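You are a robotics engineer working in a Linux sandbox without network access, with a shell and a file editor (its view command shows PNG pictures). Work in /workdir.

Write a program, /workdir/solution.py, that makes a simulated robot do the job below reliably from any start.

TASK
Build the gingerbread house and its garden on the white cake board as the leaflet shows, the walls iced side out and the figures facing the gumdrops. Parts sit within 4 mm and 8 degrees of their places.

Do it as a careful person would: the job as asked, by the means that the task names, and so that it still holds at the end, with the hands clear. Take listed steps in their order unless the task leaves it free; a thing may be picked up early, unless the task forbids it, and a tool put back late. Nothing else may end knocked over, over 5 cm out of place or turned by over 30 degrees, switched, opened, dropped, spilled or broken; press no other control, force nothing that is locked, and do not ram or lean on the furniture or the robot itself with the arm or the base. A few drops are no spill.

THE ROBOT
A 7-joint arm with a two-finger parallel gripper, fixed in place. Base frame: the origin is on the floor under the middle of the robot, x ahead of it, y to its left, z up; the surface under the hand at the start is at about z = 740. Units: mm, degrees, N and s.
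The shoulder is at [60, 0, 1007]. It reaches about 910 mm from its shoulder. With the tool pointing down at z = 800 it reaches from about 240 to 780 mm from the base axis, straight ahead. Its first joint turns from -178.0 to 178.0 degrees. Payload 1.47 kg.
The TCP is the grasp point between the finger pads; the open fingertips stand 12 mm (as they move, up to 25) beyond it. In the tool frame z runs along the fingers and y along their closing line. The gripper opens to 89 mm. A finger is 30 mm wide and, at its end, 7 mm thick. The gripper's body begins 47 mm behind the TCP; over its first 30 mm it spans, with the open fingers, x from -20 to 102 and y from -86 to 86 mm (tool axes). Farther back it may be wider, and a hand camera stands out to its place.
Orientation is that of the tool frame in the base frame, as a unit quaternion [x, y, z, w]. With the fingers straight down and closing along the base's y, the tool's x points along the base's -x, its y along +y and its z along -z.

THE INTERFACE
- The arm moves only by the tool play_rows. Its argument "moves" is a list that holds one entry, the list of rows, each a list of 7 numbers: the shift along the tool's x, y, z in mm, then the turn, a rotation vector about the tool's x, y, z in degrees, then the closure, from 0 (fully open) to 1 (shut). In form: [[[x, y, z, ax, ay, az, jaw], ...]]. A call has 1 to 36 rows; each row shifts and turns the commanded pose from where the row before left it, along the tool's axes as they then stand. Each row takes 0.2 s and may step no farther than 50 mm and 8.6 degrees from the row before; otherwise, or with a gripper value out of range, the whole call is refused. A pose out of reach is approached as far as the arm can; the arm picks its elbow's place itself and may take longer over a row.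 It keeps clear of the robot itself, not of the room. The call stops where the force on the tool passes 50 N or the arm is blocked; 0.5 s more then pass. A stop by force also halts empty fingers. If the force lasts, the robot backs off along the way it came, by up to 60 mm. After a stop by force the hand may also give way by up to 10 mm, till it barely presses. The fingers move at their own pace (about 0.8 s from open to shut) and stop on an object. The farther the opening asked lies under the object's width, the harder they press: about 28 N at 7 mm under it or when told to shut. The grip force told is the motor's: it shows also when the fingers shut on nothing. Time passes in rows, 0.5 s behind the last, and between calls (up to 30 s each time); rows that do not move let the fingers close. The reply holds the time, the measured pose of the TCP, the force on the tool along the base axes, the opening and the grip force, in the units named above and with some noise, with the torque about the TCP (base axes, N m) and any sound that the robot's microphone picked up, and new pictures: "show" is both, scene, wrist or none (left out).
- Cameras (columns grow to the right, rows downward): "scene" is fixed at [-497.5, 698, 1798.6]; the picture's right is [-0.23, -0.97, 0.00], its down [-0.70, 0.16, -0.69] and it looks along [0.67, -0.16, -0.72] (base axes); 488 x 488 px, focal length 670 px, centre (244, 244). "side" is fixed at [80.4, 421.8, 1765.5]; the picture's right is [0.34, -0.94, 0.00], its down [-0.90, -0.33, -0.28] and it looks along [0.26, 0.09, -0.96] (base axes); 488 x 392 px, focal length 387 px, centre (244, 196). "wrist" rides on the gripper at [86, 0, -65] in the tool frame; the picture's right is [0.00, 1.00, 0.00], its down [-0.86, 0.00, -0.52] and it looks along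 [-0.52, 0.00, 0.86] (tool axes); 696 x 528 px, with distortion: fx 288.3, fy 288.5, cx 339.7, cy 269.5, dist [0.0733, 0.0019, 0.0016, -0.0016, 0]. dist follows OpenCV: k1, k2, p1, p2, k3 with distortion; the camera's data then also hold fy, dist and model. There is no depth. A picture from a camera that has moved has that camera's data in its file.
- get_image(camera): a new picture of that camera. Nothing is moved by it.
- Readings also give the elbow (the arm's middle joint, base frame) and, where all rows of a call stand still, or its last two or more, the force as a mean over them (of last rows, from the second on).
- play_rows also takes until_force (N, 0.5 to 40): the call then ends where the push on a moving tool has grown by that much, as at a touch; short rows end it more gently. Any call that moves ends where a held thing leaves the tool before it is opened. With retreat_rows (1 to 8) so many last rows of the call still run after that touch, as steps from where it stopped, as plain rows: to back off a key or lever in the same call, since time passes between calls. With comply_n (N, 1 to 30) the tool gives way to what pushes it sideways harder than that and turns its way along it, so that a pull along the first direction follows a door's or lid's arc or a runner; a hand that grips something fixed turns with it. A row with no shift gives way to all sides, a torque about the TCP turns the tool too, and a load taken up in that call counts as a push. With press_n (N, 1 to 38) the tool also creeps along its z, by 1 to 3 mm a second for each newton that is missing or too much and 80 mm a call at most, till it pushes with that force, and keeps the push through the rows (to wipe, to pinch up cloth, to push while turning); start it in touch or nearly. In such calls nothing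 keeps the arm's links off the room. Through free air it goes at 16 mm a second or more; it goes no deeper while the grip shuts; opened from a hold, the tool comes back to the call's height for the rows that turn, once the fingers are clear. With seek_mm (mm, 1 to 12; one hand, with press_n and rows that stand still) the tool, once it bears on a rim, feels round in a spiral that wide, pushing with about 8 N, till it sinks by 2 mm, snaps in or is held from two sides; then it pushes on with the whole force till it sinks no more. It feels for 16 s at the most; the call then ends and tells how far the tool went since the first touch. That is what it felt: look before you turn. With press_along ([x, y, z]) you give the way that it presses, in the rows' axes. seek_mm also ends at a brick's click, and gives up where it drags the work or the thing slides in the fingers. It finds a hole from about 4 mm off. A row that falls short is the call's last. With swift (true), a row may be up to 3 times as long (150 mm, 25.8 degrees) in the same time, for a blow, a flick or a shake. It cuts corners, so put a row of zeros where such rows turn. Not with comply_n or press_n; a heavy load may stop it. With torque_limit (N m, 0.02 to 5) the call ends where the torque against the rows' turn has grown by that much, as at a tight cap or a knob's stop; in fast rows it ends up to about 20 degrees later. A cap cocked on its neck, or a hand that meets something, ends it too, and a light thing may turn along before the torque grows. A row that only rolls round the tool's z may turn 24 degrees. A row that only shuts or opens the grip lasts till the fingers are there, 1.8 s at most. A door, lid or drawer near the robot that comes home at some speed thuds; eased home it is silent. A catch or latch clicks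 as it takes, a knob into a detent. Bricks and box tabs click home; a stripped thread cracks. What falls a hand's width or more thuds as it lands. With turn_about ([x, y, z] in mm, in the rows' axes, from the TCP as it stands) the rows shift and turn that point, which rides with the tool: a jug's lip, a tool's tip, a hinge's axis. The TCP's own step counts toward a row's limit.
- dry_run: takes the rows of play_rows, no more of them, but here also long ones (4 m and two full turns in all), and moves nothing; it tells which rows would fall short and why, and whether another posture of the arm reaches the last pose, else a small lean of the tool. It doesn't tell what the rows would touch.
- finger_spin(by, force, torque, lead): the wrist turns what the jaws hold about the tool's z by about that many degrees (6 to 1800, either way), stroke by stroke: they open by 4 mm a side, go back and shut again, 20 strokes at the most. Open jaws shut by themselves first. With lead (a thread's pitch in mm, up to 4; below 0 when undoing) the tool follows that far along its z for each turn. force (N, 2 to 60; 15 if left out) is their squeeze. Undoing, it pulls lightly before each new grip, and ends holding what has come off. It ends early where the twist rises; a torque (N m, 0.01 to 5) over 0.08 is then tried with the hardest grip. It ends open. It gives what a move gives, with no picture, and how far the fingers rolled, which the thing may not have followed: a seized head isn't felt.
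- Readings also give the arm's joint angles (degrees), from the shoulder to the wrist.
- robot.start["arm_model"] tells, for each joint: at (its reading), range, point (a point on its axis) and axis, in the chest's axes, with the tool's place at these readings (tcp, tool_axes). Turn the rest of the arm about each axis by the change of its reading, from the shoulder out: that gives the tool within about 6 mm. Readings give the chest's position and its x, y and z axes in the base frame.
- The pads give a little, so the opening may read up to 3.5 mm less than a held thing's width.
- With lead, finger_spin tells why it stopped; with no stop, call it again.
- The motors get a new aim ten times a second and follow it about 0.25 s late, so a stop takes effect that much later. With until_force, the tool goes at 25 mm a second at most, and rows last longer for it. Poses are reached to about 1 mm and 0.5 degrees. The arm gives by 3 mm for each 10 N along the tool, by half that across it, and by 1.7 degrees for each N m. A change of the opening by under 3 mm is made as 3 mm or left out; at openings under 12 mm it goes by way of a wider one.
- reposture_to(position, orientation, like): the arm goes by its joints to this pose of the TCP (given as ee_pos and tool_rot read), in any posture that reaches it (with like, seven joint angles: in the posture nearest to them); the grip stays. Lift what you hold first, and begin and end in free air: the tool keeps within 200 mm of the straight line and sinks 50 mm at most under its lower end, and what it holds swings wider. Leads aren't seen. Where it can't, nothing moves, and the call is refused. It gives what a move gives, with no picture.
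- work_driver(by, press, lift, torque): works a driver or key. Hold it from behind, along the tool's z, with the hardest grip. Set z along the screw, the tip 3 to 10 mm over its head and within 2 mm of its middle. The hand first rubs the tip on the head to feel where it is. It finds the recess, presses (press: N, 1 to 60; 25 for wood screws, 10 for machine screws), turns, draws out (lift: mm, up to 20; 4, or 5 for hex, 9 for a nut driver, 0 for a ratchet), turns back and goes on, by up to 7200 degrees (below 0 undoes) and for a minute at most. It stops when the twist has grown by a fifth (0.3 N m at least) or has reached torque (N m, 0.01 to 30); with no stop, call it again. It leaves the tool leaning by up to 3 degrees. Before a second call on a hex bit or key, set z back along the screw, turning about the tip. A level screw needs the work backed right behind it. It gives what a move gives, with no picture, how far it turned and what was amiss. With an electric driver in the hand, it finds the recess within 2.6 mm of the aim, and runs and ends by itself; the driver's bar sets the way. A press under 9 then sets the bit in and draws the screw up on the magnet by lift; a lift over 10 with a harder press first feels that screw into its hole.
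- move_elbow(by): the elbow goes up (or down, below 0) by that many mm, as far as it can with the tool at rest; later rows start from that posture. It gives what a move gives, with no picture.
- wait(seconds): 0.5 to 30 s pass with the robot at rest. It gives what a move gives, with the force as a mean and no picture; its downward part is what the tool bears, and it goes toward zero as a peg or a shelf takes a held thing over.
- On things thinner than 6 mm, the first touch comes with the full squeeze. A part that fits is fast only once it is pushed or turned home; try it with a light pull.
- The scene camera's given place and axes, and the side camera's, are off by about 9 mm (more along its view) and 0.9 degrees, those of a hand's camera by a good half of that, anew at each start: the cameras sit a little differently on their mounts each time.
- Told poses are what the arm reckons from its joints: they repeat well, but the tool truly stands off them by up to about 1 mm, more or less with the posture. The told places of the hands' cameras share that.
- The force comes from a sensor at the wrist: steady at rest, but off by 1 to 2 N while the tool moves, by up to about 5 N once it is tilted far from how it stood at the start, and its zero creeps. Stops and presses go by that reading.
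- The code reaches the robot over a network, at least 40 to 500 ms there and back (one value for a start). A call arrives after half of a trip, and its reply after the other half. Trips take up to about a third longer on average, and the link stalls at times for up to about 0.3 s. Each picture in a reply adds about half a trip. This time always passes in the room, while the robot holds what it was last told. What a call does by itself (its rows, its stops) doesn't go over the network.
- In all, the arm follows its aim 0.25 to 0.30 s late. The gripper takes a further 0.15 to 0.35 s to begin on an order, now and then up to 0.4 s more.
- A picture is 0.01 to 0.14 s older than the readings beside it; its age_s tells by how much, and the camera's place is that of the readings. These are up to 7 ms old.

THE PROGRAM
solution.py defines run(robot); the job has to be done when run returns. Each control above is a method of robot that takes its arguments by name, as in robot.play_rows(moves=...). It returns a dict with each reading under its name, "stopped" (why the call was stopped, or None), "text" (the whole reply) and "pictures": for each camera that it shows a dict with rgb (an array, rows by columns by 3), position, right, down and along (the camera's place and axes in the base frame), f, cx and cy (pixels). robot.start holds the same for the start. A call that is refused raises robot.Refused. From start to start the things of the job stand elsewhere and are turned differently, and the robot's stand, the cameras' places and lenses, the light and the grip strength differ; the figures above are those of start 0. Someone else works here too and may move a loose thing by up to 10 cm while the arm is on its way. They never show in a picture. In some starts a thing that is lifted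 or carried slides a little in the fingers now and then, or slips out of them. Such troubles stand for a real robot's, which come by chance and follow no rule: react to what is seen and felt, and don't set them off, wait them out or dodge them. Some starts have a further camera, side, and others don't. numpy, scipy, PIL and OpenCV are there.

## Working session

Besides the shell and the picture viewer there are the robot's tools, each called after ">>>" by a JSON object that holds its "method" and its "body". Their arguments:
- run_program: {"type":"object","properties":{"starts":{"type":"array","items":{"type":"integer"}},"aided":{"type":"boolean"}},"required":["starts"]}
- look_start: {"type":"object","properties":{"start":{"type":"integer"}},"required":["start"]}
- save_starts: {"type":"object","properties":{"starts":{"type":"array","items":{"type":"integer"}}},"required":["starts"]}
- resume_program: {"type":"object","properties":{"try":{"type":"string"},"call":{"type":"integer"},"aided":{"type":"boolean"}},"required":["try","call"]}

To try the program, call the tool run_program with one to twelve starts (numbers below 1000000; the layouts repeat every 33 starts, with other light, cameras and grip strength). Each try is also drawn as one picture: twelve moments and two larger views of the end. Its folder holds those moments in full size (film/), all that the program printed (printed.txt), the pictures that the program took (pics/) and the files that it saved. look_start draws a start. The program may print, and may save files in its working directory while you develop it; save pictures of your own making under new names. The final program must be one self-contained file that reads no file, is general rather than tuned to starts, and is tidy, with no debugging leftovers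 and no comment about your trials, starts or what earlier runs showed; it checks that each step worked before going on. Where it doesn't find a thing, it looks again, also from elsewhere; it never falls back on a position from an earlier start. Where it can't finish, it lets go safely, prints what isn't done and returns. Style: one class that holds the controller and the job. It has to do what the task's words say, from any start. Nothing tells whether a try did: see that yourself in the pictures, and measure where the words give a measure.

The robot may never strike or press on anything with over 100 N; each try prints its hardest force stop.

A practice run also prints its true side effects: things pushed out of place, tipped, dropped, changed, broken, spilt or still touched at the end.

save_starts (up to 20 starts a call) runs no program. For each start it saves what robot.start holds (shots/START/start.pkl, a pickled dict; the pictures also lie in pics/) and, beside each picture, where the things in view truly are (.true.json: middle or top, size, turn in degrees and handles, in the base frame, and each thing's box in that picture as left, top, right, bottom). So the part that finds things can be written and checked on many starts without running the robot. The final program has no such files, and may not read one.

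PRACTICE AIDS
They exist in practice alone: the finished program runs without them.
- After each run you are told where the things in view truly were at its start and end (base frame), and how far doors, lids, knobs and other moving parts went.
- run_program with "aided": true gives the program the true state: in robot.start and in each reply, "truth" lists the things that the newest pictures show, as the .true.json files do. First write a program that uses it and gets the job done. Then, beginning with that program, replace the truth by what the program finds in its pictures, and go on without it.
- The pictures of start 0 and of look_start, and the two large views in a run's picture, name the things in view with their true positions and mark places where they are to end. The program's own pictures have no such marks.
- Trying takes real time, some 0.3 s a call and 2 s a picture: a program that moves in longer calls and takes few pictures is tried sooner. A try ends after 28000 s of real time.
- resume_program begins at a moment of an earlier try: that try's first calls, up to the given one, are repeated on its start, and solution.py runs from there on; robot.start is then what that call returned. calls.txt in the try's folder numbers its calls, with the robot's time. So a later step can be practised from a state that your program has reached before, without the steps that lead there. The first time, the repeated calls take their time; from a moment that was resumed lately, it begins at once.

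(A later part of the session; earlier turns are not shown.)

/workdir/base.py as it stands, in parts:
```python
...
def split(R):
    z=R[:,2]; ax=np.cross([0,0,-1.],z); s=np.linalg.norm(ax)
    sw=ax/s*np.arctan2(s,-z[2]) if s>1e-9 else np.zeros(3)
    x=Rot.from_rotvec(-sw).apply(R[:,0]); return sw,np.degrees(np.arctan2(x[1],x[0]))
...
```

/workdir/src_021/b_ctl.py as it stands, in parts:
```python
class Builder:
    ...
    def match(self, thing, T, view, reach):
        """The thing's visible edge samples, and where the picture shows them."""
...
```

```bash
cd /workdir; cat src/a_core.py
```

```text
"""Builds the gingerbread house and its garden on the cake board, as the leaflet shows.

Every thing on the table has a small solid model. The models are fitted to the edges in the hand
camera's pictures, and they tell what is hidden from view and where the hand may go.
Poses are 4 x 4 matrices. Units: mm, degrees, N.
"""
import contextlib
import functools
import itertools
import math
from types import SimpleNamespace as Record

import cv2
import numpy as np
from numpy.linalg import inv, norm
from scipy.spatial import ConvexHull
from scipy.spatial.transform import Rotation

UP = np.array([0.0, 0.0, 1.0])
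FLAT = (9, 9, 0, 0, 0, 5)      # the slack of a fit for a thing that lies flat


# ---------------------------------------------------------------- poses

def pose(x=0.0, y=0.0, z=0.0, rx=0.0, ry=0.0, rz=0.0):
    """The pose with this shift and this rotation vector."""
    T = np.eye(4)
    T[:3, :3] = cv2.Rodrigues(np.radians([rx, ry, rz], dtype=float))[0]
    T[:3, 3] = x, y, z
    return T


def spin(T):
    """The rotation vector of a pose."""
    return np.degrees(Rotation.from_matrix(T[:3, :3]).as_rotvec())


def at(point, T):
    """The pose T, brought to this point without turning it."""
    T = T.copy()
    T[:3, 3] = point
    return T


def about(point, T):
    """The turn T, made about this point."""
    return pose(*point) @ T @ pose(*np.negative(point))


def carry(T, points):
    return np.asarray(points) @ T[:3, :3].T + T[:3, 3]


def unit(v):
    return v / np.sqrt((v * v).sum(axis=-1, keepdims=True) + 1e-18)


def cross(a, b):
    """The cross product of two single vectors; much quicker than numpy's."""
    return np.array([a[1] * b[2] - a[2] * b[1], a[2] * b[0] - a[0] * b[2], a[0] * b[1] - a[1] * b[0]])


def angle(a, b):
    return math.degrees(math.atan2(math.hypot(*cross(a, b)), np.dot(a, b)))


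def swing(a, b):
    """The shortest turn that takes the direction a to the direction b."""
    return pose(0, 0, 0, *(unit(cross(a, b)) * angle(a, b)))


def bearing(v):
    return np.degrees(np.arctan2(v[1], v[0]))


def wrap(degrees):
    return (degrees + 180) % 360 - 180


def downward(side, pitch=0.0, roll=0.0):
    """Fingers down with the camera toward the bearing `side`; pitch raises the camera."""
    return pose(rz=side) @ pose(rx=180) @ pose(ry=pitch) @ pose(rx=roll)


def level(T):
    """The pose T, set upright."""
    return at(T[:3, 3], swing(T[:3, 2], UP) @ T)


# ---------------------------------------------------------------- shapes
# An edge sample is five vectors: point, tangent, outward direction, and the two faces' normals.

def samples(starts, ends, outward, first, second, spacing):
    rows = []
    for a, b, *rest in zip(*(np.reshape(v, (-1, 3)) for v in (starts, ends, outward, first, second))):
        count = max(1, int(norm(b - a) / spacing))
        rows += [[a + (b - a) * (k + 0.5) / count, unit(b - a), *rest] for k in range(count)]
    return np.array(rows)


def loft(rings, spacing=2.0):
    """The edge samples of a solid given as a stack of counter-clockwise rings."""
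    ahead = np.roll(rings, -1, axis=1)
    sides = unit(np.cross((ahead - rings)[:-1] + (ahead - rings)[1:], rings[1:] - rings[:-1]))
    cap = np.broadcast_to(unit(rings[-1].mean(0) - rings[0].mean(0)), rings[:1].shape)
    faces = np.concatenate([-cap, sides, cap])
    return np.concatenate([samples(a, b, unit(m + n), m, n, spacing) for a, b, m, n in (
        (rings, ahead, faces[:-1], faces[1:]), (rings[:-1], rings[1:], np.roll(sides, 1, axis=1), sides))])


def rim(outline, sign=1, spacing=4.0):
    """The edge samples of a top face's outline (of a hole in it with sign -1): they always show."""
    ahead = np.roll(outline, -1, axis=0)
    up = np.broadcast_to(UP, outline.shape)
    return samples(outline, ahead, sign * unit(np.cross(ahead - outline, UP)), up, -up, spacing)


def rectangle(x, y, width, depth, z=0.0):
    return np.array([(x + i * width / 2, y + j * depth / 2, z) for i, j in ((-1, -1), (1, -1), (1, 1), (-1, 1))])


def circle(x, y, radius, z=0.0, count=28):
    a = np.arange(count) * 2 * np.pi / count
    return np.stack([x + radius * np.cos(a), y + radius * np.sin(a), np.full(count, z)], axis=1)


def block(width, depth, bottom, top, x=0.0, y=0.0):
    return np.array([rectangle(x, y, width, depth, z) for z in (bottom, top)])


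def lathe(*profile):
    return np.array([circle(0, 0, radius, z) for radius, z in profile])


def cutout(*half):
    """A symmetric biscuit that stands in the x-z plane with its iced side toward -y."""
    outline = list(half) + [(-x, z) for x, z in reversed(half) if x > 0.01]
    return np.array([[(x, y, z) for x, z in outline] for y in (3.5, -3.5)], dtype=float)


def arc(x, z, radius, first, last):
    return [(x + radius * np.cos(a), z + radius * np.sin(a)) for a in np.radians(np.arange(first, last + 1, 15))]


def planes(points):
    """The faces of the convex hull, as rows (normal, offset)."""
    faces = ConvexHull(np.reshape(points, (-1, 3))).equations
    return faces[np.unique(faces.round(3) + 0.0, axis=0, return_index=True)[1]]


def shape(kind, paint, solids, edges=None):
    corners = np.concatenate([s.reshape(-1, 3) for s in solids])
    middle = (corners.min(0) + corners.max(0)) / 2
    return Record(kind=kind, paint=paint, solids=solids, corners=corners, middle=middle,
                  radius=norm(corners - middle, axis=1).max(),
                  hulls=[planes(s[:, ::2] if s.shape[1] == 28 else s) for s in solids],
                  edges=np.concatenate([loft(s) for s in solids]) if edges is None else edges)


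def base(paint, width, depth, holes=(), extras=()):
    """A 16 mm plate with its origin in the middle of its top face."""
    edges = np.concatenate([rim(rectangle(0, 0, width, depth)), *holes])
    return shape("base", paint, [block(width, depth, -16, 0), *extras], edges)


def biscuit(*half):
    return shape("biscuit", "ginger", [cutout(*half)])


def mirrored(*places):
    return [(sign * x, y) for x, y in places for sign in (-1, 1)]


BOARD = base("white", 260, 220, [
    rim(rectangle(0, 40, 111, 108), -1, 3), rim(rectangle(0, 40, 95, 92), 1, 3),
    *(rim(rectangle(x, y, 27, 8), -1, 2.5) for x, y in mirrored((103, 25), (92, -50))),
    *(rim(circle(x, y, 6.45, count=16), -1) for x, y in mirrored((36, -52), (110, 88))),
    *(rim(circle(x, -90, 10.2, count=16), -1) for x in range(-100, 101, 50))])
RACK = base("wood", 250, 270)
TRAY = base("wood", 250, 270, extras=[block(10, 24, 0, 12, x, -71) for x in (-80, 0)])
LEAFLET_FACE = np.array([(-210, 0, 0), (210, 0, 0), (210, 158, 253), (-210, 158, 253)], dtype=float)
LEAFLET = shape("leaflet", "wood", [np.array([LEAFLET_FACE, LEAFLET_FACE * (1, 0, 0) + (0, 160, 0)])],
                rim(LEAFLET_FACE, spacing=6.0))
GABLE = biscuit((55, 0), (55, 49.5), (69.1, 58.5), (75.1, 64.7), (70.1, 69.1), (63.9, 62), (0, 116.3))
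WALL = biscuit((45, 0), (45, 66))
TREE = biscuit((13, 0), (13, 19), (23, 19), (23, 20.5), (11.8, 38.6), (17.9, 38.6), (17.9, 40), (7.7, 56.4), (11.8, 56.4),
               (11.8, 58), (0.7, 78.8))
MAN = biscuit((13, 0), (13, 13), (17.7, 14.2), (17.7, 21), (9.6, 35.3), (21.2, 35.3), (22.7, 36.8), (22.7, 43.8), (7.7, 47.8),
              *arc(0, 56.7, 10.8, -45, 90))
SNOWMAN = biscuit((13, 0), (13, 13.6), *arc(0, 28.9, 19.9, -30, 60), *arc(0, 55.9, 13, -45, 90))
SLAB = shape("slab", "ginger", [block(128, 82, 0, 6), lathe((11, 6), (11, 20), (6, 23))], loft(block(128, 82, 0, 6)))
POST = shape("post", "candy", [lathe((5.2, 0), (6, 1), (6, 59), (5.2, 60))])
RIDGE = shape("ridge", "candy", [lathe((5.2, -60), (6, -59), (6, 59), (5.2, 60))[..., [2, 0, 1]]])
GUMDROP = shape("gumdrop", None, [lathe((8.5, -9.5), (9.5, -8), (9.2, 1.5), (7.8, 7), (5.5, 10.5))])
SCALLOPS = np.array([(x, y - 10 * abs(np.sin(np.pi * x / 20)), 6.7) for x in range(-60, 61, 2) for y in (-22, -5, 12, 29)])

# Colours as (log red/green, log blue/green), with the board taken as white.
PAINTS = {"ginger": (0.56, -0.8), "red": (1.05, -0.06), "yellow": (0.17, -1.2), "green": (-0.7, -0.63),
          "orange": (0.6, -0.92), "purple": (0.45, 0.7)}

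# The leaflet's steps: each part's name and shape, the stand and seat that hold it, and its place on the board.
PEAK = pose(0, 40, 106.3)
STEPS = [
    ("door gable", GABLE, "rack", pose(-42, 35, -10), pose(0, -10, -10)),
    ("back gable", GABLE, "rack", pose(-42, 105, -10), pose(0, 90, -10, rz=180)),
    ("left wall", WALL, "rack", pose(64, -35, -10), pose(-51.5, 40, -10, rz=-90)),
    ("right wall", WALL, "rack", pose(-64, -35, -10), pose(51.5, 40, -10, rz=90)),
    ("right roof slab", SLAB, None, None, PEAK @ pose(rz=90) @ pose(rx=40) @ pose(y=-42.8)),
    ("left roof slab", SLAB, None, None, PEAK @ pose(rz=-90) @ pose(rx=40) @ pose(y=-42.8)),
    ("ridge stick", RIDGE, "tray", pose(-40, -71, 12), PEAK @ pose(z=6.5, rz=90)),
    ("back left post", POST, "tray", pose(95, -39, -11), pose(-110, 88, -10)),
    ("back right post", POST, "tray", pose(95, 9, -11), pose(110, 88, -10)),
    ("front left post", POST, "tray", pose(95, 57, -11), pose(-36, -52, -10)),
    ("front right post", POST, "tray", pose(95, 105, -11), pose(36, -52, -10)),
    ("left tree", TREE, "rack", pose(92, 35, -10), pose(-103, 25, -10)),
    ("right tree", TREE, "rack", pose(92, 105, -10), pose(103, 25, -10)),
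    ("man", MAN, "rack", pose(50, -100, -10), pose(-92, -50, -10)),
    ("snowman", SNOWMAN, "rack", pose(-50, -100, -10), pose(92, -50, -10)),
    *((f"{colour} gumdrop", GUMDROP, None, None, pose(50 * k - 100, -90, 6.5))
      for k, colour in enumerate(("red", "yellow", "green", "orange", "purple")))]

# For each kind of part: its width, the opening that holds it softly, the least grip force that will do,
# the opening on the way to it, the slack of its fit, and the least score of a fit that shows it is there.
# Openings under 6 mm bring the full squeeze, which snaps gingerbread.
HANDLING = {
    "biscuit": Record(width=7, squeeze=6.02, firm=2.2, opening=20, slack=(4, 4, 2, 3, 0.4, 2), sure=0.38),
    "slab": Record(width=22, squeeze=19.2, firm=4.0, opening=34, slack=(6, 6, 4, 4, 4, 6), sure=0.5),
    "ridge": Record(width=12, squeeze=9.7, firm=4.0, opening=22, slack=(6, 6, 2, 0, 2, 5), sure=0.3),
    "post": Record(width=12, squeeze=9.7, firm=4.0, opening=23, slack=(4, 4, 2, 2, 2, 0), sure=0.16),
    "gumdrop": Record(width=18.5, squeeze=16.2, firm=3.0, opening=27, slack=(4, 4, 4, 25, 25, 0), sure=0.38)}

# The hand's pitch and its shift off a gumdrop: a pitched finger takes it with its lower corner.
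GUMDROP_HOLDS = [*((0, shift) for shift in (0, -4, 4, -7, 7, -10, 10)), (-30, -10), (-30, -6), (-15, -10), (-15, -5),
                 (15, 5), (15, 10), (30, 6), (30, 10), (45, 8), (45, 11), (60, 10)]


# ---------------------------------------------------------------- the hand

OPEN = 88.8
LENS = np.array([86.0, 0.0, -65.0])


def fingertip(gap):
    """How far the fingertips stand beyond the tool point at this opening."""
    return 12 - 42.04 + np.sqrt(55.0 ** 2 - (35.465 - (OPEN - gap) / 2) ** 2)


def skin(corners, spacing):
    """Points all over the convex hull of these corners."""
    points = []
    for a, b, c in corners[ConvexHull(corners).simplices]:
        n = int(max(norm(a - b), norm(b - c), norm(c - a)) / spacing) + 1
        i, j = np.triu_indices(n + 1)
        points.append(a + np.outer(i, b - a) / n + np.outer(j - i, c - a) / n)
    points = np.concatenate(points)
    keep = np.unique(np.round(points / spacing * 1.3), axis=0, return_index=True)[1]
    return np.concatenate([corners, points[keep]])


@functools.lru_cache(maxsize=None)
def gripper(gap):
    """The hand at this opening, in the tool frame: the fingers' hulls, and points (x, y, z, slack) on all of it."""
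    pad, tip = gap / 2, fingertip(gap)
    finger = [(pad, tip), (pad + 7, tip), (pad + 35, tip - 57), (pad + 30, tip - 70), (pad, tip - 50)]
    links = [(pad + 4, tip - 42), (pad + 36, tip - 58), (pad + 34, tip - 70), (48, -92), (12, -76)]
    near = [np.array([(x, sign * y, z) for y, z in outline for x in (-half, half)])
            for outline, half in ((finger, 16), (links, 20)) for sign in (-1, 1)]
    far = [np.concatenate([rectangle(0, 0, 44, 60, -52), *block(76, 104, -160, -95)]),
           block(30, 36, -128, -86, x=-48), block(32, 44, -108, -68, x=94),
           np.concatenate([rectangle(35, 0, 4, 30, -115), rectangle(35, 0, 4, 30, -135), *block(4, 30, -108, -90, x=85)]),
           lathe((48, -300), (48, -160))]
    points = [np.insert(skin(s.reshape(-1, 3), spacing), 3, slack, axis=1)
              for solids, spacing, slack in ((near[:2], 4, 0), (near[2:], 7, 2), (far[:4], 10, 4), (far[4:], 25, 10))
              for s in solids]
    return Record(hulls=[planes(s) for s in near + far[:1]], points=np.concatenate(points))


# ---------------------------------------------------------------- pictures

def project(view, points):
    """Pixels of these points; those behind the camera land far outside the picture."""
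    c = (points - view.pose[:3, 3]) @ view.pose[:3, :3]
    depth = np.maximum(c[..., 2], 1e-3)
    x, y = np.clip(c[..., 0] / depth, -4, 4), np.clip(c[..., 1] / depth, -4, 4)
    k1, k2, p1, p2, k3 = view.dist
    r = x * x + y * y
    gain = 1 + r * (k1 + r * (k2 + r * k3))
    u = x * gain + 2 * p1 * x * y + p2 * (r + 2 * x * x)
    v = y * gain + p1 * (r + 2 * y * y) + 2 * p2 * x * y
    return np.stack([u * view.lens[0, 0] + view.lens[0, 2], v * view.lens[1, 1] + view.lens[1, 2]], axis=-1)


def rays(view, pixels):
    flat = cv2.undistortPoints(np.reshape(pixels, (-1, 1, 2)).astype(float), view.lens, view.dist)[:, 0]
    return unit(np.insert(flat, 2, 1, axis=1) @ view.pose[:3, :3].T)


def read(view, pixels):
    """The colours at a 2-d array of pixels."""
    return cv2.remap(view.rgb, pixels.astype(np.float32), None, cv2.INTER_CUBIC, borderMode=cv2.BORDER_REPLICATE)


def framed(view, pixels, border=6):
    height, width = view.rgb.shape[:2]
    return np.all((pixels > border) & (pixels < (width - border, height - border)), axis=-1)


def chroma(rgb):
    logs = np.log(np.maximum(rgb, 0) + 6)
    return logs[..., ::2] - logs[..., 1:2]


def likeness(rgb, paint):
    """A measure that is higher on a thing of this paint than on what is around it."""
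    if paint in ("white", "wood"):
        return np.log(np.maximum(rgb[..., 2 if paint == "white" else 0], 0) + 6)
    if paint == "candy":
        return np.minimum(chroma(rgb) @ (0.5, 1.5), 0.25)
    a, b = unit(np.array(PAINTS[paint]))
    return np.minimum(chroma(rgb) @ (a, b), norm(PAINTS[paint])) - 1.5 * abs(chroma(rgb) @ (-b, a))


def crosses(starts, ends, faces):
    """Whether each line from a start to its end runs through the convex solid."""
    a = starts @ faces[:, :3].T + faces[:, 3]
    b = ends @ faces[:, :3].T + faces[:, 3]
    share = a / np.where(a == b, 1e-9, a - b)
    enters = np.where(a > 0, np.where(b < 0, share, 2), 0).max(axis=-1)
    leaves = np.where(b > 0, np.where(a < 0, share, -1), 1).min(axis=-1)
    return enters < leaves


def outline(edges, T, view):
    """The edge samples that make up the outline of a thing at the pose T in this view."""
    sight = carry(inv(T), view.pose[:3, 3]) - edges[:, 0]
    return edges[np.sum(sight * edges[:, 3], axis=1) * np.sum(sight * edges[:, 4], axis=1) < 0]


def stencil(view, solids, T):
    """The pixels that these solids cover at the pose T."""
    mask = np.zeros(view.rgb.shape[:2], np.uint8)
    for rings in solids:
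        rings = np.round(8 * project(view, carry(T, rings))).astype(np.int32)
        ahead = np.roll(rings, -1, axis=1)
        for face in [rings[0], rings[-1], *np.stack([rings[:-1], ahead[:-1], ahead[1:], rings[1:]], axis=2).reshape(-1, 4, 2)]:
            cv2.fillPoly(mask, [face], 1, shift=3)
    return mask


def trace(view, edges, T):
    """The pixel of each edge sample, and the outward normal of its edge in the picture."""
    pixels, ahead, away = (project(view, carry(T, edges[:, 0] + 0.2 * edges[:, k] * bool(k))) for k in range(3))
    normal = unit(ahead - pixels)[:, ::-1] * (1, -1)
    return pixels, normal * np.where(np.sum(normal * (away - pixels), axis=1) < 0, -1, 1)[:, None]


def find_edges(view, pixels, normal, paint, reach):
    """Looks up to `reach` pixels along each normal for the edge of a thing: gives its offset and its contrast."""
    along = normal[:, ::-1] * (1, -1)
    steps = np.arange(-reach - 2.5, reach + 2.6, 0.5)
    line = pixels[:, None] + steps[:, None] * normal[:, None]
    colours = np.mean([read(view, line + side * along[:, None]) for side in (-1, 0, 1)], axis=0)
    tone = likeness(colours, paint)
    drop = (tone[:, :-10] + tone[:, 2:-8] - tone[:, 8:-2] - tone[:, 10:]) / 2
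    slope = norm(colours[:, 5:-3] - colours[:, 3:-5], axis=2)
    left, top, right = slope[:, :-2], slope[:, 1:-1], slope[:, 2:]
    merit = np.clip(drop, 0, 0.6) * np.sqrt(top) * ((top >= left) & (top > right))
    index = np.arange(len(pixels)), np.argmax(merit * np.exp(-0.5 * (steps[5:-5] / reach) ** 2), axis=1)
    fraction = 0.25 * (left - right)[index] / np.minimum((left + right - 2 * top)[index], -1e-6)
    return steps[5:-5][index[1]] + fraction, drop[index] * (merit[index] > 0)


def misfit(found, view, T):
    """How many pixels each edge sample of a thing at the pose T lies off the edge that was found for it."""
    return np.sum((project(view, carry(T, found.points)) - found.pixels) * found.normal, axis=1)


def adjust(errors, x, slack, scale):
    """Robust least squares for x, whose entries are held near zero by the standard deviations `slack`."""
    x = x.copy()
    free = np.flatnonzero(slack)
    r = errors(x)
    J = np.stack([(errors(x + 0.02 * np.eye(len(x))[i]) - r) / 0.02 for i in free], axis=1)
    prior, step = 1 / np.square(slack)[free], np.zeros(len(free))
    for width in (2 * scale, scale, scale, scale):
        weights = 0.5 / (1 + ((r + J @ step) / width) ** 2) / max(1.0, width)
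        step = -np.linalg.solve((J.T * weights) @ J + np.diag(prior), (J.T * weights) @ r + prior * x[free])
    x[free] += step
    return x


def cheapest(options, surcharge, usual=0.0):
    """The best of the (cost, option) pairs once each has had its surcharge added; (inf, None) if none will do.

    The search ends where an option would need less than the usual surcharge to win."""
    best, least = None, np.inf
    for cost, option in sorted(options, key=lambda pair: pair[0]):
        if cost + usual >= least:
            break
        total = cost + surcharge(option)
        if total < least:
            best, least = option, total
    return least, best


def leg(start, end, twist, step=40.0, turn=7.5):
    """The poses from start to end; the hand rolls by `twist` on the way."""
    lean, other = (spin(swing(-UP, T[:3, 2])) for T in (start, end))
    first = side_of(start)
    count = int(max(norm((end - start)[:3, 3]) / step, np.hypot(twist, norm(other - lean)) / turn)) + 1
    return [pose(*(start + t * (end - start))[:3, 3], *(lean + t * (other - lean))) @ downward(first + t * twist)
            for t in np.arange(1, count + 1) / count]


def side_of(T):
    """The bearing of the hand's camera, with the hand's lean taken out."""
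    return bearing((swing(T[:3, 2], -UP) @ T)[:3, 0])


def blobs(view, paint, mask=0):
    """The patches of this paint in a picture: middle pixel, area and how round each is."""
    tone = likeness(cv2.GaussianBlur(view.rgb, (0, 0), 0.8), paint)
    patch = ((tone > 0.62 * norm(PAINTS[paint])) & (mask == 0)).astype(np.uint8)
    found = []
    for contour in cv2.findContours(cv2.morphologyEx(patch, cv2.MORPH_OPEN, np.ones((3, 3))),
                                    cv2.RETR_EXTERNAL, cv2.CHAIN_APPROX_NONE)[0]:
        m = cv2.moments(cv2.convexHull(contour))
        if m["m00"] > 20:
            found.append((np.array([m["m10"], m["m01"]]) / m["m00"], m["m00"],
                          cv2.contourArea(contour) / (np.pi * cv2.minEnclosingCircle(contour)[1] ** 2)))
    return found


def shows_knob(view, T):
    """Whether the picture is red where a slab at the pose T has its knob."""
    colours = read(view, project(view, carry(T, circle(0, 0, 5, 22)))[None])
    return np.median(likeness(colours, "red")) > 0.25 * norm(PAINTS["red"])


def triangulate(views, paint, near):
    """Where the patch of this paint is that the views show near a point; that point settles what they leave open."""
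    weight, total = 0.01 * np.eye(3), 0.01 * near
    for view in views:
        eye = view.pose[:3, 3]
        sights = [rays(view, pixel)[0] for pixel, area, _ in blobs(view, paint) if 150 < area < 9000]
        off, across = min(((norm(cross(sight, near - eye)), np.eye(3) - np.outer(sight, sight)) for sight in sights),
                          key=lambda pair: pair[0], default=(np.inf, None))
        if off < 29:
            weight, total = weight + across, total + across @ eye
    return np.linalg.solve(weight, total)
```

```bash
cd /workdir; python - <<'E'
import glob,re,collections,numpy as np
d=collections.defaultdict(list)
for f in glob.glob('runs/024_start*/grips.txt'):
    for l in open(f):
        m=re.match(r'(.*) ([A-G]) (.*)',l)
        v=[float(x.split('/')[0]) for x in m[3].split()]
        d[m[2]].append(v)
        if max(v)>5 or '!' in l: print(f,l)
for k in sorted(d):
    a=np.array(d[k]); print(k,len(a),a.mean(0).round(2),a.min(0),a.max(0))
E
cat src/x_grip.py
```

```text
A 69 [3.1  3.08 3.08 3.1 ] [2.4 2.3 2.3 2.2] [3.8 3.9 3.9 3.9]
B 65 [3.15 3.12 3.16 3.11] [2.4 2.4 2.4 2. ] [3.9 3.8 3.8 3.9]
C 68 [3.12 3.08 3.1  3.16] [2.4 2.2 2.5 2.4] [3.8 4.2 3.7 3.9]
D 67 [3.14 3.11 3.15 3.06] [2.3 2.4 2.5 2.3] [3.8 3.9 3.9 3.8]
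E 66 [3.12 3.15 3.13 3.17] [2.2 2.3 2.5 2.5] [3.7 3.8 3.8 3.9]
F 65 [3.14 3.21 3.11 3.2 ] [2.4 2.5 2.4 2.3] [3.9 3.8 4.  4. ]
G 65 [3.09 3.22 3.09 3.14] [2.4 2.4 2.4 2.3] [3.8 3.9 3.7 3.9]


def _experiment(self):
    self.survey()
    kinds = {"A": ((23, 20), 6.02), "B": ((14, 20), 6.02), "C": ((), 6.02), "D": ((), 6.35), "E": ((30, 20), 6.02),
             "F": ((12,), 6.02), "G": ((26,), 6.02)}
    queue = [p for p in self.parts if p.kind == "biscuit"]
    queue = [queue[k] for k in (4, 2, 6, 3, 7, 0, 5, 1)]
    out = open("grips.txt", "w")
    n = 0
    for thing in queue:
        grasp = self.measure(thing)
        if grasp is None:
            continue
        T = thing.pose @ grasp
        self.move(self.backed_off(thing, T, 42), rest=0)
        self.move(T, step=3.5, until_force=2.5)
        self.set_gap(6.3); self.set_gap(20)
        for trial in range(42):
            kind = "ACDEBFG"[n % 7]; n += 1
            pre, ask = kinds[kind]
            self.settle(T, (0, 0, 0), (1.2, 0.8, 1.2), T)
            for gap in pre:
                self.set_gap(gap)
            row = []
            def rec():
                row.append(f"{self.reply['grip_force']}/{self.reply['finger_gap']}" + ("S" if self.reply["stopped"] else "") + ("!" if "crash" in self.reply["text"] else ""))
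            try:
                self.set_gap(ask); rec()
                if self.reply["grip_force"] < 8:
                    self.move(pose(z=4) @ T, step=2, rest=0); rec()
                    self.move(pose(z=-1.5) @ T, step=1.0, until_force=1.2, rest=0); rec()
                    self.move(pose(z=-2.5) @ T, step=1.0, until_force=1.8, rest=0); rec()
            except RuntimeError as e:
                row.append(str(e))
            print(thing.name, kind, *row, file=out, flush=True)
            self.set_gap(20)
            if any("!" in r for r in row) or self.reply["time"] > 1300:
                break
        self.move(self.backed_off(thing, T), step=15)
        if self.reply["time"] > 1300:
            break
Builder.build = _experiment
```

```bash
cd /workdir; cat src/b_ctl.py
```

```text
class Builder:
    """The controller and the job."""

    def __init__(self, robot):
        self.robot = robot
        self.shoulder = np.add(robot.start["chest position"], robot.start["arm_model"]["point"][1])
        self.table = 740.0
        self.floor = self.table + 275      # the hand stays above this; it is lowered once the table is mapped
        self.lens_error = np.eye(4)        # the hand camera's true pose within its told pose
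        self.gains = {}                    # each camera's white balance
        self.things = []
        self.held = self.hold = None       # the thing in the fingers, and its pose in the tool frame
        self.gap = OPEN                    # the opening asked for
        self.tray_pulls = 0
        self.trouble = "none"
        self.note(robot.start)
        self.aim = self.tool               # the commanded pose
        self.board = self.add("board", BOARD)
        self.rack = self.add("rack", RACK)
        self.tray = self.add("tray", TRAY)
        self.leaflet = self.add("leaflet", LEAFLET)
        self.parts = [self.add(*step) for step in STEPS]

    # ------------------------------------------------------------ the model of the table

    def add(self, name, form, stand=None, seat=None, goal=None):
        thing = Record(name=name, shape=form, kind=form.kind, paint=form.paint or name.split()[0], pose=None,
                       on=stand and getattr(self, stand), seat=seat, goal=goal, done=False, misses=0)
        self.things.append(thing)
        return thing

    def put(self, thing, T):
        """Sets the pose of a thing (None: unknown); what stands on it goes along."""
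        for other in self.things:
            if other.on is thing and T is not None and (thing.pose is None or other.pose is not None):
                self.put(other, T @ (other.seat if thing.pose is None else inv(thing.pose) @ other.pose))
        thing.pose = T
        if T is not None:
            corners = carry(T, thing.shape.corners)
            thing.low, thing.high = corners.min(0), corners.max(0)
            thing.hulls = [faces @ inv(T) for faces in thing.shape.hulls]

    def known(self, *but):
        return [t for t in self.things if t.pose is not None and not any(t is other for other in but)]

    @staticmethod
    def middle(thing):
        return carry(thing.pose, thing.shape.middle)

    def hidden(self, points, eye, thing=None, view=None):
        """Which points are out of sight from the eye, or seen against something of the thing's own paint."""
        out = np.zeros(len(points), bool)
        beyond = points + 150 * unit(points - eye)
        for other in self.known(thing):
            alike = thing is not None and other.paint == thing.paint != "wood"
            margin = -1.0 if other.kind == "base" else 1.5
            for faces in other.hulls:
                out |= crosses(beyond if alike else points, eye, faces - (0, 0, 0, margin))
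        if view is not None:
            back = inv(view.tool)
            for faces in gripper(round(view.gap)).hulls:
                out |= crosses(points, eye, faces @ back - (0, 0, 0, 1.5))
        return out

    def clearance(self, T, gap, but=(), load=None):
        """The least distance (up to 25 mm) from the hand and its load to the things on the table."""
        points = gripper(round(gap)).points
        if load is not None:
            points = np.concatenate([points, np.insert(load, 3, 0, axis=1)])
        arm = self.posture(T)
        slack = np.append(points[:, 3], [60] * 5)
        points = np.concatenate([carry(T, points[:, :3]), np.linspace(arm.wrist, arm.elbow, 5)])
        least = min(25.0, np.min(points[:, 2] - slack) - self.floor)
        low, high = (points - slack[:, None]).T.copy(), (points + slack[:, None]).T.copy()
        for thing in self.known(self.held, *but):
            near = np.all((low < thing.high[:, None] + least) & (high > thing.low[:, None] - least), axis=0)
            if near.any():
                for faces in thing.hulls:
                    least = min(least, np.min((points[near] @ faces[:, :3].T + faces[:, 3]).max(1) - slack[near]))
        return least

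    # ------------------------------------------------------------ the arm

    def posture(self, T):
        """The arm's shape for this tool pose, with the elbow up."""
        z = T[:3, 2]
        hub = T[:3, 3] - 247 * z - self.shoulder
        level_axis = unit(cross(UP, hub))
        forearm = unit(hub) + 0.3 * cross(level_axis, unit(hub))
        for _ in range(3):
            offset = unit(forearm - (forearm @ z) * z)
            wrist = hub - 76 * offset
            span = norm(wrist)
            along = wrist / span
            below = unit(along * along[2] - UP)
            dip = np.arccos(min(1.0, (span ** 2 + 351.2 ** 2 - 297.7 ** 2) / (2 * 351.2 * span)))
            forearm = np.cos(dip + 0.2225) * along + np.sin(dip + 0.2225) * below
        return Record(span=span, bend=angle(forearm, z), roll=angle(cross(forearm, z), level_axis),
                      twist=angle(offset, T[:3, 0]), wrist=self.shoulder + wrist,
                      elbow=self.shoulder + wrist - 351.2 * (np.cos(dip) * along + np.sin(dip) * below))

    def strain(self, T):
        """The cost of a tool pose: zero where it is easy for the arm, infinite where the arm can't take it."""
        arm = self.posture(T)
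        excess = ((arm.span - 600) / 42, (230 - arm.span) / 70, (35 - arm.bend) / 23, (arm.bend - 125) / 30,
                  (arm.roll - 55) / 45, (arm.twist - 120) / 42, (abs(self.twist(T)) - 125) / 40)
        return np.inf if max(excess) > 1 else 2 * sum(max(0, e) ** 2 for e in excess)

    def twist(self, T):
        """How far the hand is rolled from the middle of the last joint's range."""
        twist = wrap(side_of(T) - bearing(T[:3, 3] - 247 * T[:3, 2] - self.shoulder))
        if T is self.aim:
            return wrap(twist + self.reply["joint angles"][6]) - self.reply["joint angles"][6]
        return twist

    def path(self, waypoints, step=40.0, turn=7.5):
        poses, start = [], self.aim
        for end in waypoints:
            roll = self.twist(end) - self.twist(start)
            poses += leg(start, end, roll + wrap(side_of(end) - side_of(start) - roll), step, turn)
            start = end
        return poses

    def note(self, reply):
        self.reply = reply
        self.shots += "wrist" in (reply.get("pictures") or {})  #D
        self.tool = pose(*reply["ee_pos"], *Rotation.from_quat(reply["tool_rot"]).as_rotvec(degrees=True))
        if self.held is not None:
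            self.put(self.held, self.tool @ self.hold)

    def play(self, poses, show="none", **options):
        """Runs through the poses. Gives False where a wanted touch ended the move early.

        The robot rounds each row, so the rows are rounded here and each makes up for the one before."""
        for first in range(0, len(poses), 36):
            rows, aims = [], [self.aim]
            for T in poses[first:first + 36]:
                step = inv(aims[-1]) @ T
                rows.append([*step[:3, 3].round(1).tolist(), *spin(step).round(2).tolist(), float(1 - self.gap / OPEN)])
                aims.append(aims[-1] @ pose(*rows[-1][:6]))
            self.note(self.robot.play_rows(moves=[rows], show=show if first + 36 >= len(poses) else "none", **options))
            self.calls += 1  #D
            self.aim, stopped = aims[-1], self.reply["stopped"]
            self.watch()  #D
            if self.held is not None and self.reply["grip_force"] < 0.5:
                self.log("LOST", stopped, self.extra(), self.reply["finger_gap"], self.reply["grip_force"])  #D
                self.aim, self.held = self.tool, None
                raise RuntimeError("it slipped out of the fingers")
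            if stopped or "out of reach" in self.reply["text"]:
                self.aim = self.tool
                if "until_force" not in options or not stopped: self.log("STOP", stopped, self.extra())  #D
                if stopped and "until_force" in options:
                    return False
                raise RuntimeError(f"a move was cut short: {stopped or 'out of reach'}")
            if self.extra(): self.log("TEXT", self.extra())  #D
        error = inv(self.aim) @ self.tool
        if norm(error[:3, 3]) > 2.5: self.log("OFF", error[:3, 3], spin(error), self.reply["joint angles"])  #D
        if not any(rows[-1][:6]):
            self.aim = self.aim @ pose(*(0.25 * error[:3, 3]), *(0.25 * spin(error)))
        return True

    def move(self, *waypoints, step=40.0, rest=1, **options):
        poses = self.path(waypoints, step)
        return self.play(poses + poses[-1:] * rest, **options)

    def within_reach(self, T):
        """The pose, drawn toward the robot as far as the arm needs."""
        for _ in range(30):
            if self.posture(T).span < 630:
                break
            T = pose(*(10 * unit((self.shoulder - T[:3, 3]) * (1, 1, 0)))) @ T
        return T

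    def route(self, goal, **options):
        """Goes to the goal by the lowest way that stays clear of everything."""
        load = None if self.held is None else carry(self.hold, self.held.shape.edges[::3, 0])
        wanted = min(20.0, *(self.clearance(T, self.gap, load=load) - 0.5 for T in (self.aim, goal)))
        top = max(self.aim[2, 3], goal[2, 3])
        best, widest = None, -np.inf
        for rise in (None, 0, 30, 60, 100, 150, 200, 250):
            way = [goal] if rise is None else [self.within_reach(at((*T[:2, 3], top + rise), T))
                                               for T in (self.aim, goal)] + [goal]
            room = 0.0
            for T in self.path(way, 15.0):
                ends = min(norm((T - end)[:3, 3]) for end in (self.aim, goal))
                clearance = self.clearance(T, self.gap, load=load)
                blocked = clearance < min(wanted, 2.0) - 0.5 or self.posture(T).span > 644
                room = -np.inf if blocked else min(room, clearance - min(20.0, wanted + ends / 6))
                if room <= widest:
                    break
            if room > widest:
                best, widest = way, room
            if room == 0:
                break
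        if widest < 0: self.log("tight way", widest, wanted)  #D
        if best is None:
            raise RuntimeError("there is no clear way")
        self.move(*best, **options)

    def overhead(self):
        """A pose high above the hand's present place."""
        return self.within_reach(at((*self.aim[:2, 3], max(self.aim[2, 3], self.floor + 45, self.table + 300)), self.aim))

    def travel(self, goal, **options):
        """Takes the route to the goal. Rows wind the shoulder round by and by, so it is first unwound where needed."""
        joints, far = self.reply["joint angles"], norm((goal - self.aim)[:3, 3]) > 120
        if abs(joints[0]) > 160 or abs(joints[2]) > (80 if not far else 65 if joints[1] > -10 else 35):
            above = self.overhead()
            if abs(joints[0]) < 170:
                self.route(above)
            self.log("unwind", self.reply["joint angles"])  #D
            joints = self.reply["joint angles"]
            like = [bearing(self.posture(above).wrist - self.shoulder), 0, 0, joints[3], 0, 70, -self.twist(above)]
            self.note(self.robot.reposture_to(position=above[:3, 3].tolist(), like=[float(joint) for joint in like],
                                              orientation=Rotation.from_matrix(above[:3, :3]).as_quat().tolist()))
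            self.log("unwound", self.reply["joint angles"], self.extra())  #D
            self.aim = self.tool
        self.route(goal, **options)

    def set_gap(self, gap):
        self.gap = gap
        self.play([self.aim])

    # ------------------------------------------------------------ seeing

    def view(self, camera, picture):
        told = np.eye(4)
        u, _, v = np.linalg.svd(np.transpose([picture["right"], picture["down"], picture["along"]]))
        told[:3, :3], told[:3, 3] = u @ v, picture["position"]
        lens = np.array([[picture["f"], 0, picture["cx"]], [0, picture.get("fy", picture["f"]), picture["cy"]], [0, 0, 1]])
        return Record(camera=camera, told=told, pose=told @ self.lens_error if camera == "wrist" else told,
                      number=self.shots - 1 if camera == "wrist" else 0,  #D
                      lens=lens, dist=np.array(picture.get("dist", np.zeros(5)), float), tool=self.tool,
                      gap=self.reply["finger_gap"],
                      rgb=(picture["rgb"] * self.gains.get(camera, 1.0)).astype(np.float32))

    def view_from(self, T):
        self.travel(T, rest=2, show="wrist")
        return self.latest()

    def latest(self):
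        return self.view("wrist", self.reply["pictures"]["wrist"])

    def look(self, point, distance, toward=UP, like=None, earlier=(), thing=None):
        """A picture of the point from about this distance and direction, and from elsewhere than the earlier views."""
        like = self.aim if like is None else like
        spots = [(u, v) for u in (0, -0.35, 0.35, -0.7, 0.7) for v in (-0.15, -0.45)]
        sights = unit(np.array([(-0.52 - 0.855 * v, u, 0.855 - 0.52 * v) for u, v in spots]))
        size = np.degrees(np.arctan2(thing.shape.radius, distance)) if thing else 0
        spill = [max(0, size + np.degrees(np.arctan(max(abs(u) * 0.8, -v))) - 40) / 4 for u, v in spots]
        options = []
        for R in [like] + [downward(side, *lean) for side in range(0, 360, 30)
                           for lean in ((0, 0), (20, 0), (35, 0), (-15, 0), (10, 25), (10, -25))]:
            turning = norm(spin(inv(like) @ R)) / 70
            for (u, v), outside, sight in zip(spots, spill, sights @ R[:3, :3].T):
                cost = turning + 2 * u * u + abs(v) + outside + angle(-sight, toward) / 12
                cost += sum(max(0, 35 - angle(sight, point - view.pose[:3, 3])) / 8 for view in earlier)
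                options += [(cost + 2.5 * (far - 1), at(point - sight * distance * far - R[:3, :3] @ LENS, R))
                            for far in (1, 1.3, 1.7, 2.3)]

        def surcharge(T):
            strain = self.strain(T)
            if strain == np.inf or self.clearance(T, self.gap) < 16:
                return np.inf
            blocked = self.hidden(np.array([point + UP]), carry(T, LENS), thing)[0]
            return 2 * strain + max(0, self.posture(T).roll - 25) / 20 + 4 * blocked

        _, best = cheapest(options, surcharge)
        if best is None:
            raise RuntimeError("there is no place to look from")
        return self.view_from(best)

    def match(self, thing, T, view, reach):
        """The thing's visible edge samples, and where the picture shows them."""
        edges = outline(thing.shape.edges, T, view)
        pixels, normal = trace(view, edges, T)
        seen = framed(view, pixels) & ~self.hidden(carry(T, edges[:, 0]), view.pose[:3, 3], thing, view)
        if thing.kind == "biscuit":
            columns, rows = np.round(pixels + 2.5 * normal)[seen].astype(int).T
            seen[seen] = stencil(view, thing.shape.solids, T)[rows, columns] == 0
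        if thing.kind == "base":
            # A plate's rim is passed over where the foot of its side lies close enough to be taken for it.
            side = np.sum((project(view, carry(T, edges[:, 0] - 16 * UP)) - pixels) * normal, axis=1)
            seen &= (side < 0.4) | (side > reach + 2)
        if not seen.any():
            return None
        points, pixels, normal = edges[seen, 0], pixels[seen], normal[seen]
        offset, contrast = find_edges(view, pixels, normal, thing.paint, reach)
        good = contrast > 0.08
        return Record(view=view, points=points[good], normal=normal[good], count=len(points),
                      pixels=(pixels + normal * offset[:, None])[good], hits=np.sum(good / (1 + offset ** 4)))

    def fit(self, thing, views, slack, start=None, reach=6, axes=None):
        """Fits a thing to the views, within the slack along and about the given axes (else its own).

        Gives its pose and the share of its visible outline that lies on edges in the pictures."""
        start = thing.pose if start is None else start
        axes = start if axes is None else axes
        within, x, score = inv(axes) @ start, np.zeros(6), 0.0
        for reach in (reach, reach // 2 + 1, min(reach, 3), 2, 2):
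            found = [m for view in views if (m := self.match(thing, axes @ pose(*x) @ within, view, reach))]
            if sum(len(m.points) for m in found) < 10:
                return start, 0.0
            score = sum(m.hits for m in found) / (sum(m.count for m in found) + 5)
            x = adjust(lambda x: np.concatenate([misfit(m, m.view, axes @ pose(*x) @ within) for m in found]),
                       x, np.array(slack, float), reach / 5)
        self.draw(thing, axes @ pose(*x) @ within, found, x, score)  #D
        return axes @ pose(*x) @ within, score

    def sweep(self, thing, views, around, radius, turns, step):
        """Tries every shift within the radius and each of these turns about the vertical; gives the best poses."""
        inner = int(radius / step)
        outer = inner + int(norm(thing.shape.corners, axis=1).max() / step) + 2
        ground = around[:2, 3] + step * np.moveaxis(np.mgrid[-outer:outer + 1, -outer:outer + 1], 0, 2)

        @functools.lru_cache(maxsize=None)
        def slopes(number, height):
            pixels = project(views[number], np.insert(ground, 2, height, axis=2))
            tone = cv2.GaussianBlur(likeness(read(views[number], pixels), thing.paint).astype(np.float32), (0, 0), 0.8)
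            slope = np.array(np.gradient(tone))
            return slope / (norm(slope, axis=0) + 0.05) * framed(views[number], pixels, 2)

        results = []
        for turn in turns:
            T = at(around[:3, 3], pose(rz=turn) @ around)
            total, count = np.zeros((2 * inner + 1, 2 * inner + 1), np.float32), 0
            for number, view in enumerate(views):
                edges = outline(thing.shape.edges, T, view)
                edges = edges[::len(edges) // 130 + 1]
                points = carry(T, edges[:, 0])
                normals = np.cross(points - view.pose[:3, 3], edges[:, 1] @ T[:3, :3].T)
                normals = unit(normals[:, :2] * np.sum(normals * (edges[:, 2] @ T[:3, :3].T), axis=1)[:, None])
                cells = np.round((points[:, :2] - around[:2, 3]) / step).astype(int) + outer
                for (i, j), height, (a, b) in zip(cells, points[:, 2], normals.astype(np.float32)):
                    slope = slopes(number, 2 * round(height / 2))[:, i - inner:i + inner + 1, j - inner:j + inner + 1]
                    total -= a * slope[0] + b * slope[1]
                count += len(edges)
            best = np.unravel_index(np.argmax(total), total.shape)
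            results.append((total.max() / count, pose(*(np.subtract(best, inner) * step)) @ T))
        return [T for _, T in sorted(results, key=lambda result: -result[0])]

    def search(self, thing, views, around, radius, turns, step, slack=FLAT):
        """Sweeps for a thing and fits the likeliest poses. Gives the best pose and its score."""
        return max((self.fit(thing, views, slack, T) for T in self.sweep(thing, views, around, radius, turns, step)[:3]),
                   key=lambda result: result[1])

    # ------------------------------------------------------------ the survey

    def find_board(self):
        """Finds the board in the fixed cameras' pictures, else by panning the hand camera over the table."""
        ahead = pose(*(self.shoulder[:2] + (380, 0)), self.table + 16)
        guesses = [self.search(self.board, [self.view(camera, picture)], ahead, 620, range(0, 360, 3), 5)
                   for camera, picture in self.robot.start["pictures"].items()]
        self.log("guesses", [(T[:2, 3], round(bearing(T[:3, 0])), round(s, 2)) for T, s in guesses])  #D
        places = [T[:3, 3] for T, _ in sorted(guesses, key=lambda guess: -guess[1])]
        places += [carry(pose(rz=turn), ahead[:3, 3]) for turn in (0, 45, -45, 90, -90)]
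        twist = self.twist(self.aim)
        above = (*self.aim[:2, 3], max(self.aim[2, 3], self.floor + 45))
        self.move(self.within_reach(at(above, pose(rz=np.clip(twist, -90, 90) - twist) @ self.aim)))
        for place in places:
            view = self.look(place, 380, like=downward(bearing(place - self.shoulder), 15))
            T, score = self.search(self.board, [view], pose(*place), 250, range(0, 360, 3), 4, (9, 9, 9, 1, 1, 5))
            self.log("board", T[:3, 3], bearing(T[:3, 0]), score)  #D
            if score > 0.55:
                self.put(self.board, T)
                return view
        raise RuntimeError("the board was not found")

    def find_stands(self, views):
        """Finds the leaflet behind the board, the rack to its left and the tray to its right."""
        for thing, place, seen in ((self.leaflet, (175, 170, -16), (175, 190, 0)),
                                   (self.tray, (290, -20, 0), (290, -20, 0)), (self.rack, (-290, -20, 0), (-290, -20, 0))):
            around, own = level(self.board.pose) @ pose(*place), []
            for attempt in range(4):
                own.append(self.look(carry(self.board.pose, seen), 380, earlier=own))
                T, score = self.search(thing, views + own, around, 150, np.arange(-25, 26, 2), 4, (9, 9, 4, 0, 0, 5))
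                self.log(thing.name, (inv(self.board.pose) @ T)[:3, 3], bearing((inv(self.board.pose) @ T)[:3, 0]), score)  #D
                if score > 0.4:
                    break
            else:
                raise RuntimeError(f"the {thing.name} was not found")
            self.put(thing, T)
            views = views + own
        return views

    def calibrate(self, far_views):
        """Finds how the hand camera truly sits, from these views of the board and from close ones all round."""
        centre = self.board.pose[:3, 3]
        out = bearing(centre - self.shoulder)
        views = list(far_views)
        for side, pitch, distance in ((115, 0, 215), (60, 30, 190), (10, -10, 240), (-50, 25, 190), (-115, 0, 215),
                                      (-90, 30, 200)):
            like = downward(out + side, pitch)
            views.append(self.look(centre, distance, toward=like[:3, :3] @ (0.39, 0, -0.92), like=like))
        start, x = level(self.board.pose), np.zeros(12)

        def seen(view, x):
            return Record(**{**vars(view), "pose": view.told @ pose(*x[6:])})

        for reach in (12, 8, 5, 3, 2, 2):
            found = [m for view in views if (m := self.match(self.board, start @ pose(*x[:6]), seen(view, x), reach))]
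            x = adjust(lambda x: np.concatenate([misfit(m, seen(m.view, x), start @ pose(*x[:6])) for m in found]),
                       x, np.array((9, 9, 9, 0, 0, 3, 6, 6, 6, 1, 1, 1.0)), reach / 5)
        self.log("calibration", x, [round(m.hits / m.count, 2) for m in found])  #D
        if sum(m.hits for m in found) < 0.6 * sum(m.count for m in found):
            raise RuntimeError("the board is not where it was")
        self.lens_error = pose(*x[6:])
        self.put(self.board, start @ pose(*x[:6]))
        self.floor = self.table = self.board.pose[2, 3] - 16
        top = carry(self.board.pose, np.insert(np.mgrid[-120:121:8, -100:101:8].reshape(2, -1).T, 2, 0, axis=1))
        white = np.median(np.concatenate([read(view, project(seen(view, x), top)[None])[0] for view in views[-6:]]), axis=0)
        self.gains["wrist"] = white[1] / white
        self.log("white", white, self.board.pose[:3, 3], bearing(self.board.pose[:3, 0]))  #D
        far_views = [seen(view, x) for view in far_views]
        for thing, height in ((self.leaflet, 0), (self.rack, 16), (self.tray, 16)):
            start = at((*thing.pose[:2, 3], self.table + height), level(thing.pose))
            self.put(thing, self.fit(thing, far_views, (9, 9, 1, 0, 0, 3), start, 8)[0])
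```

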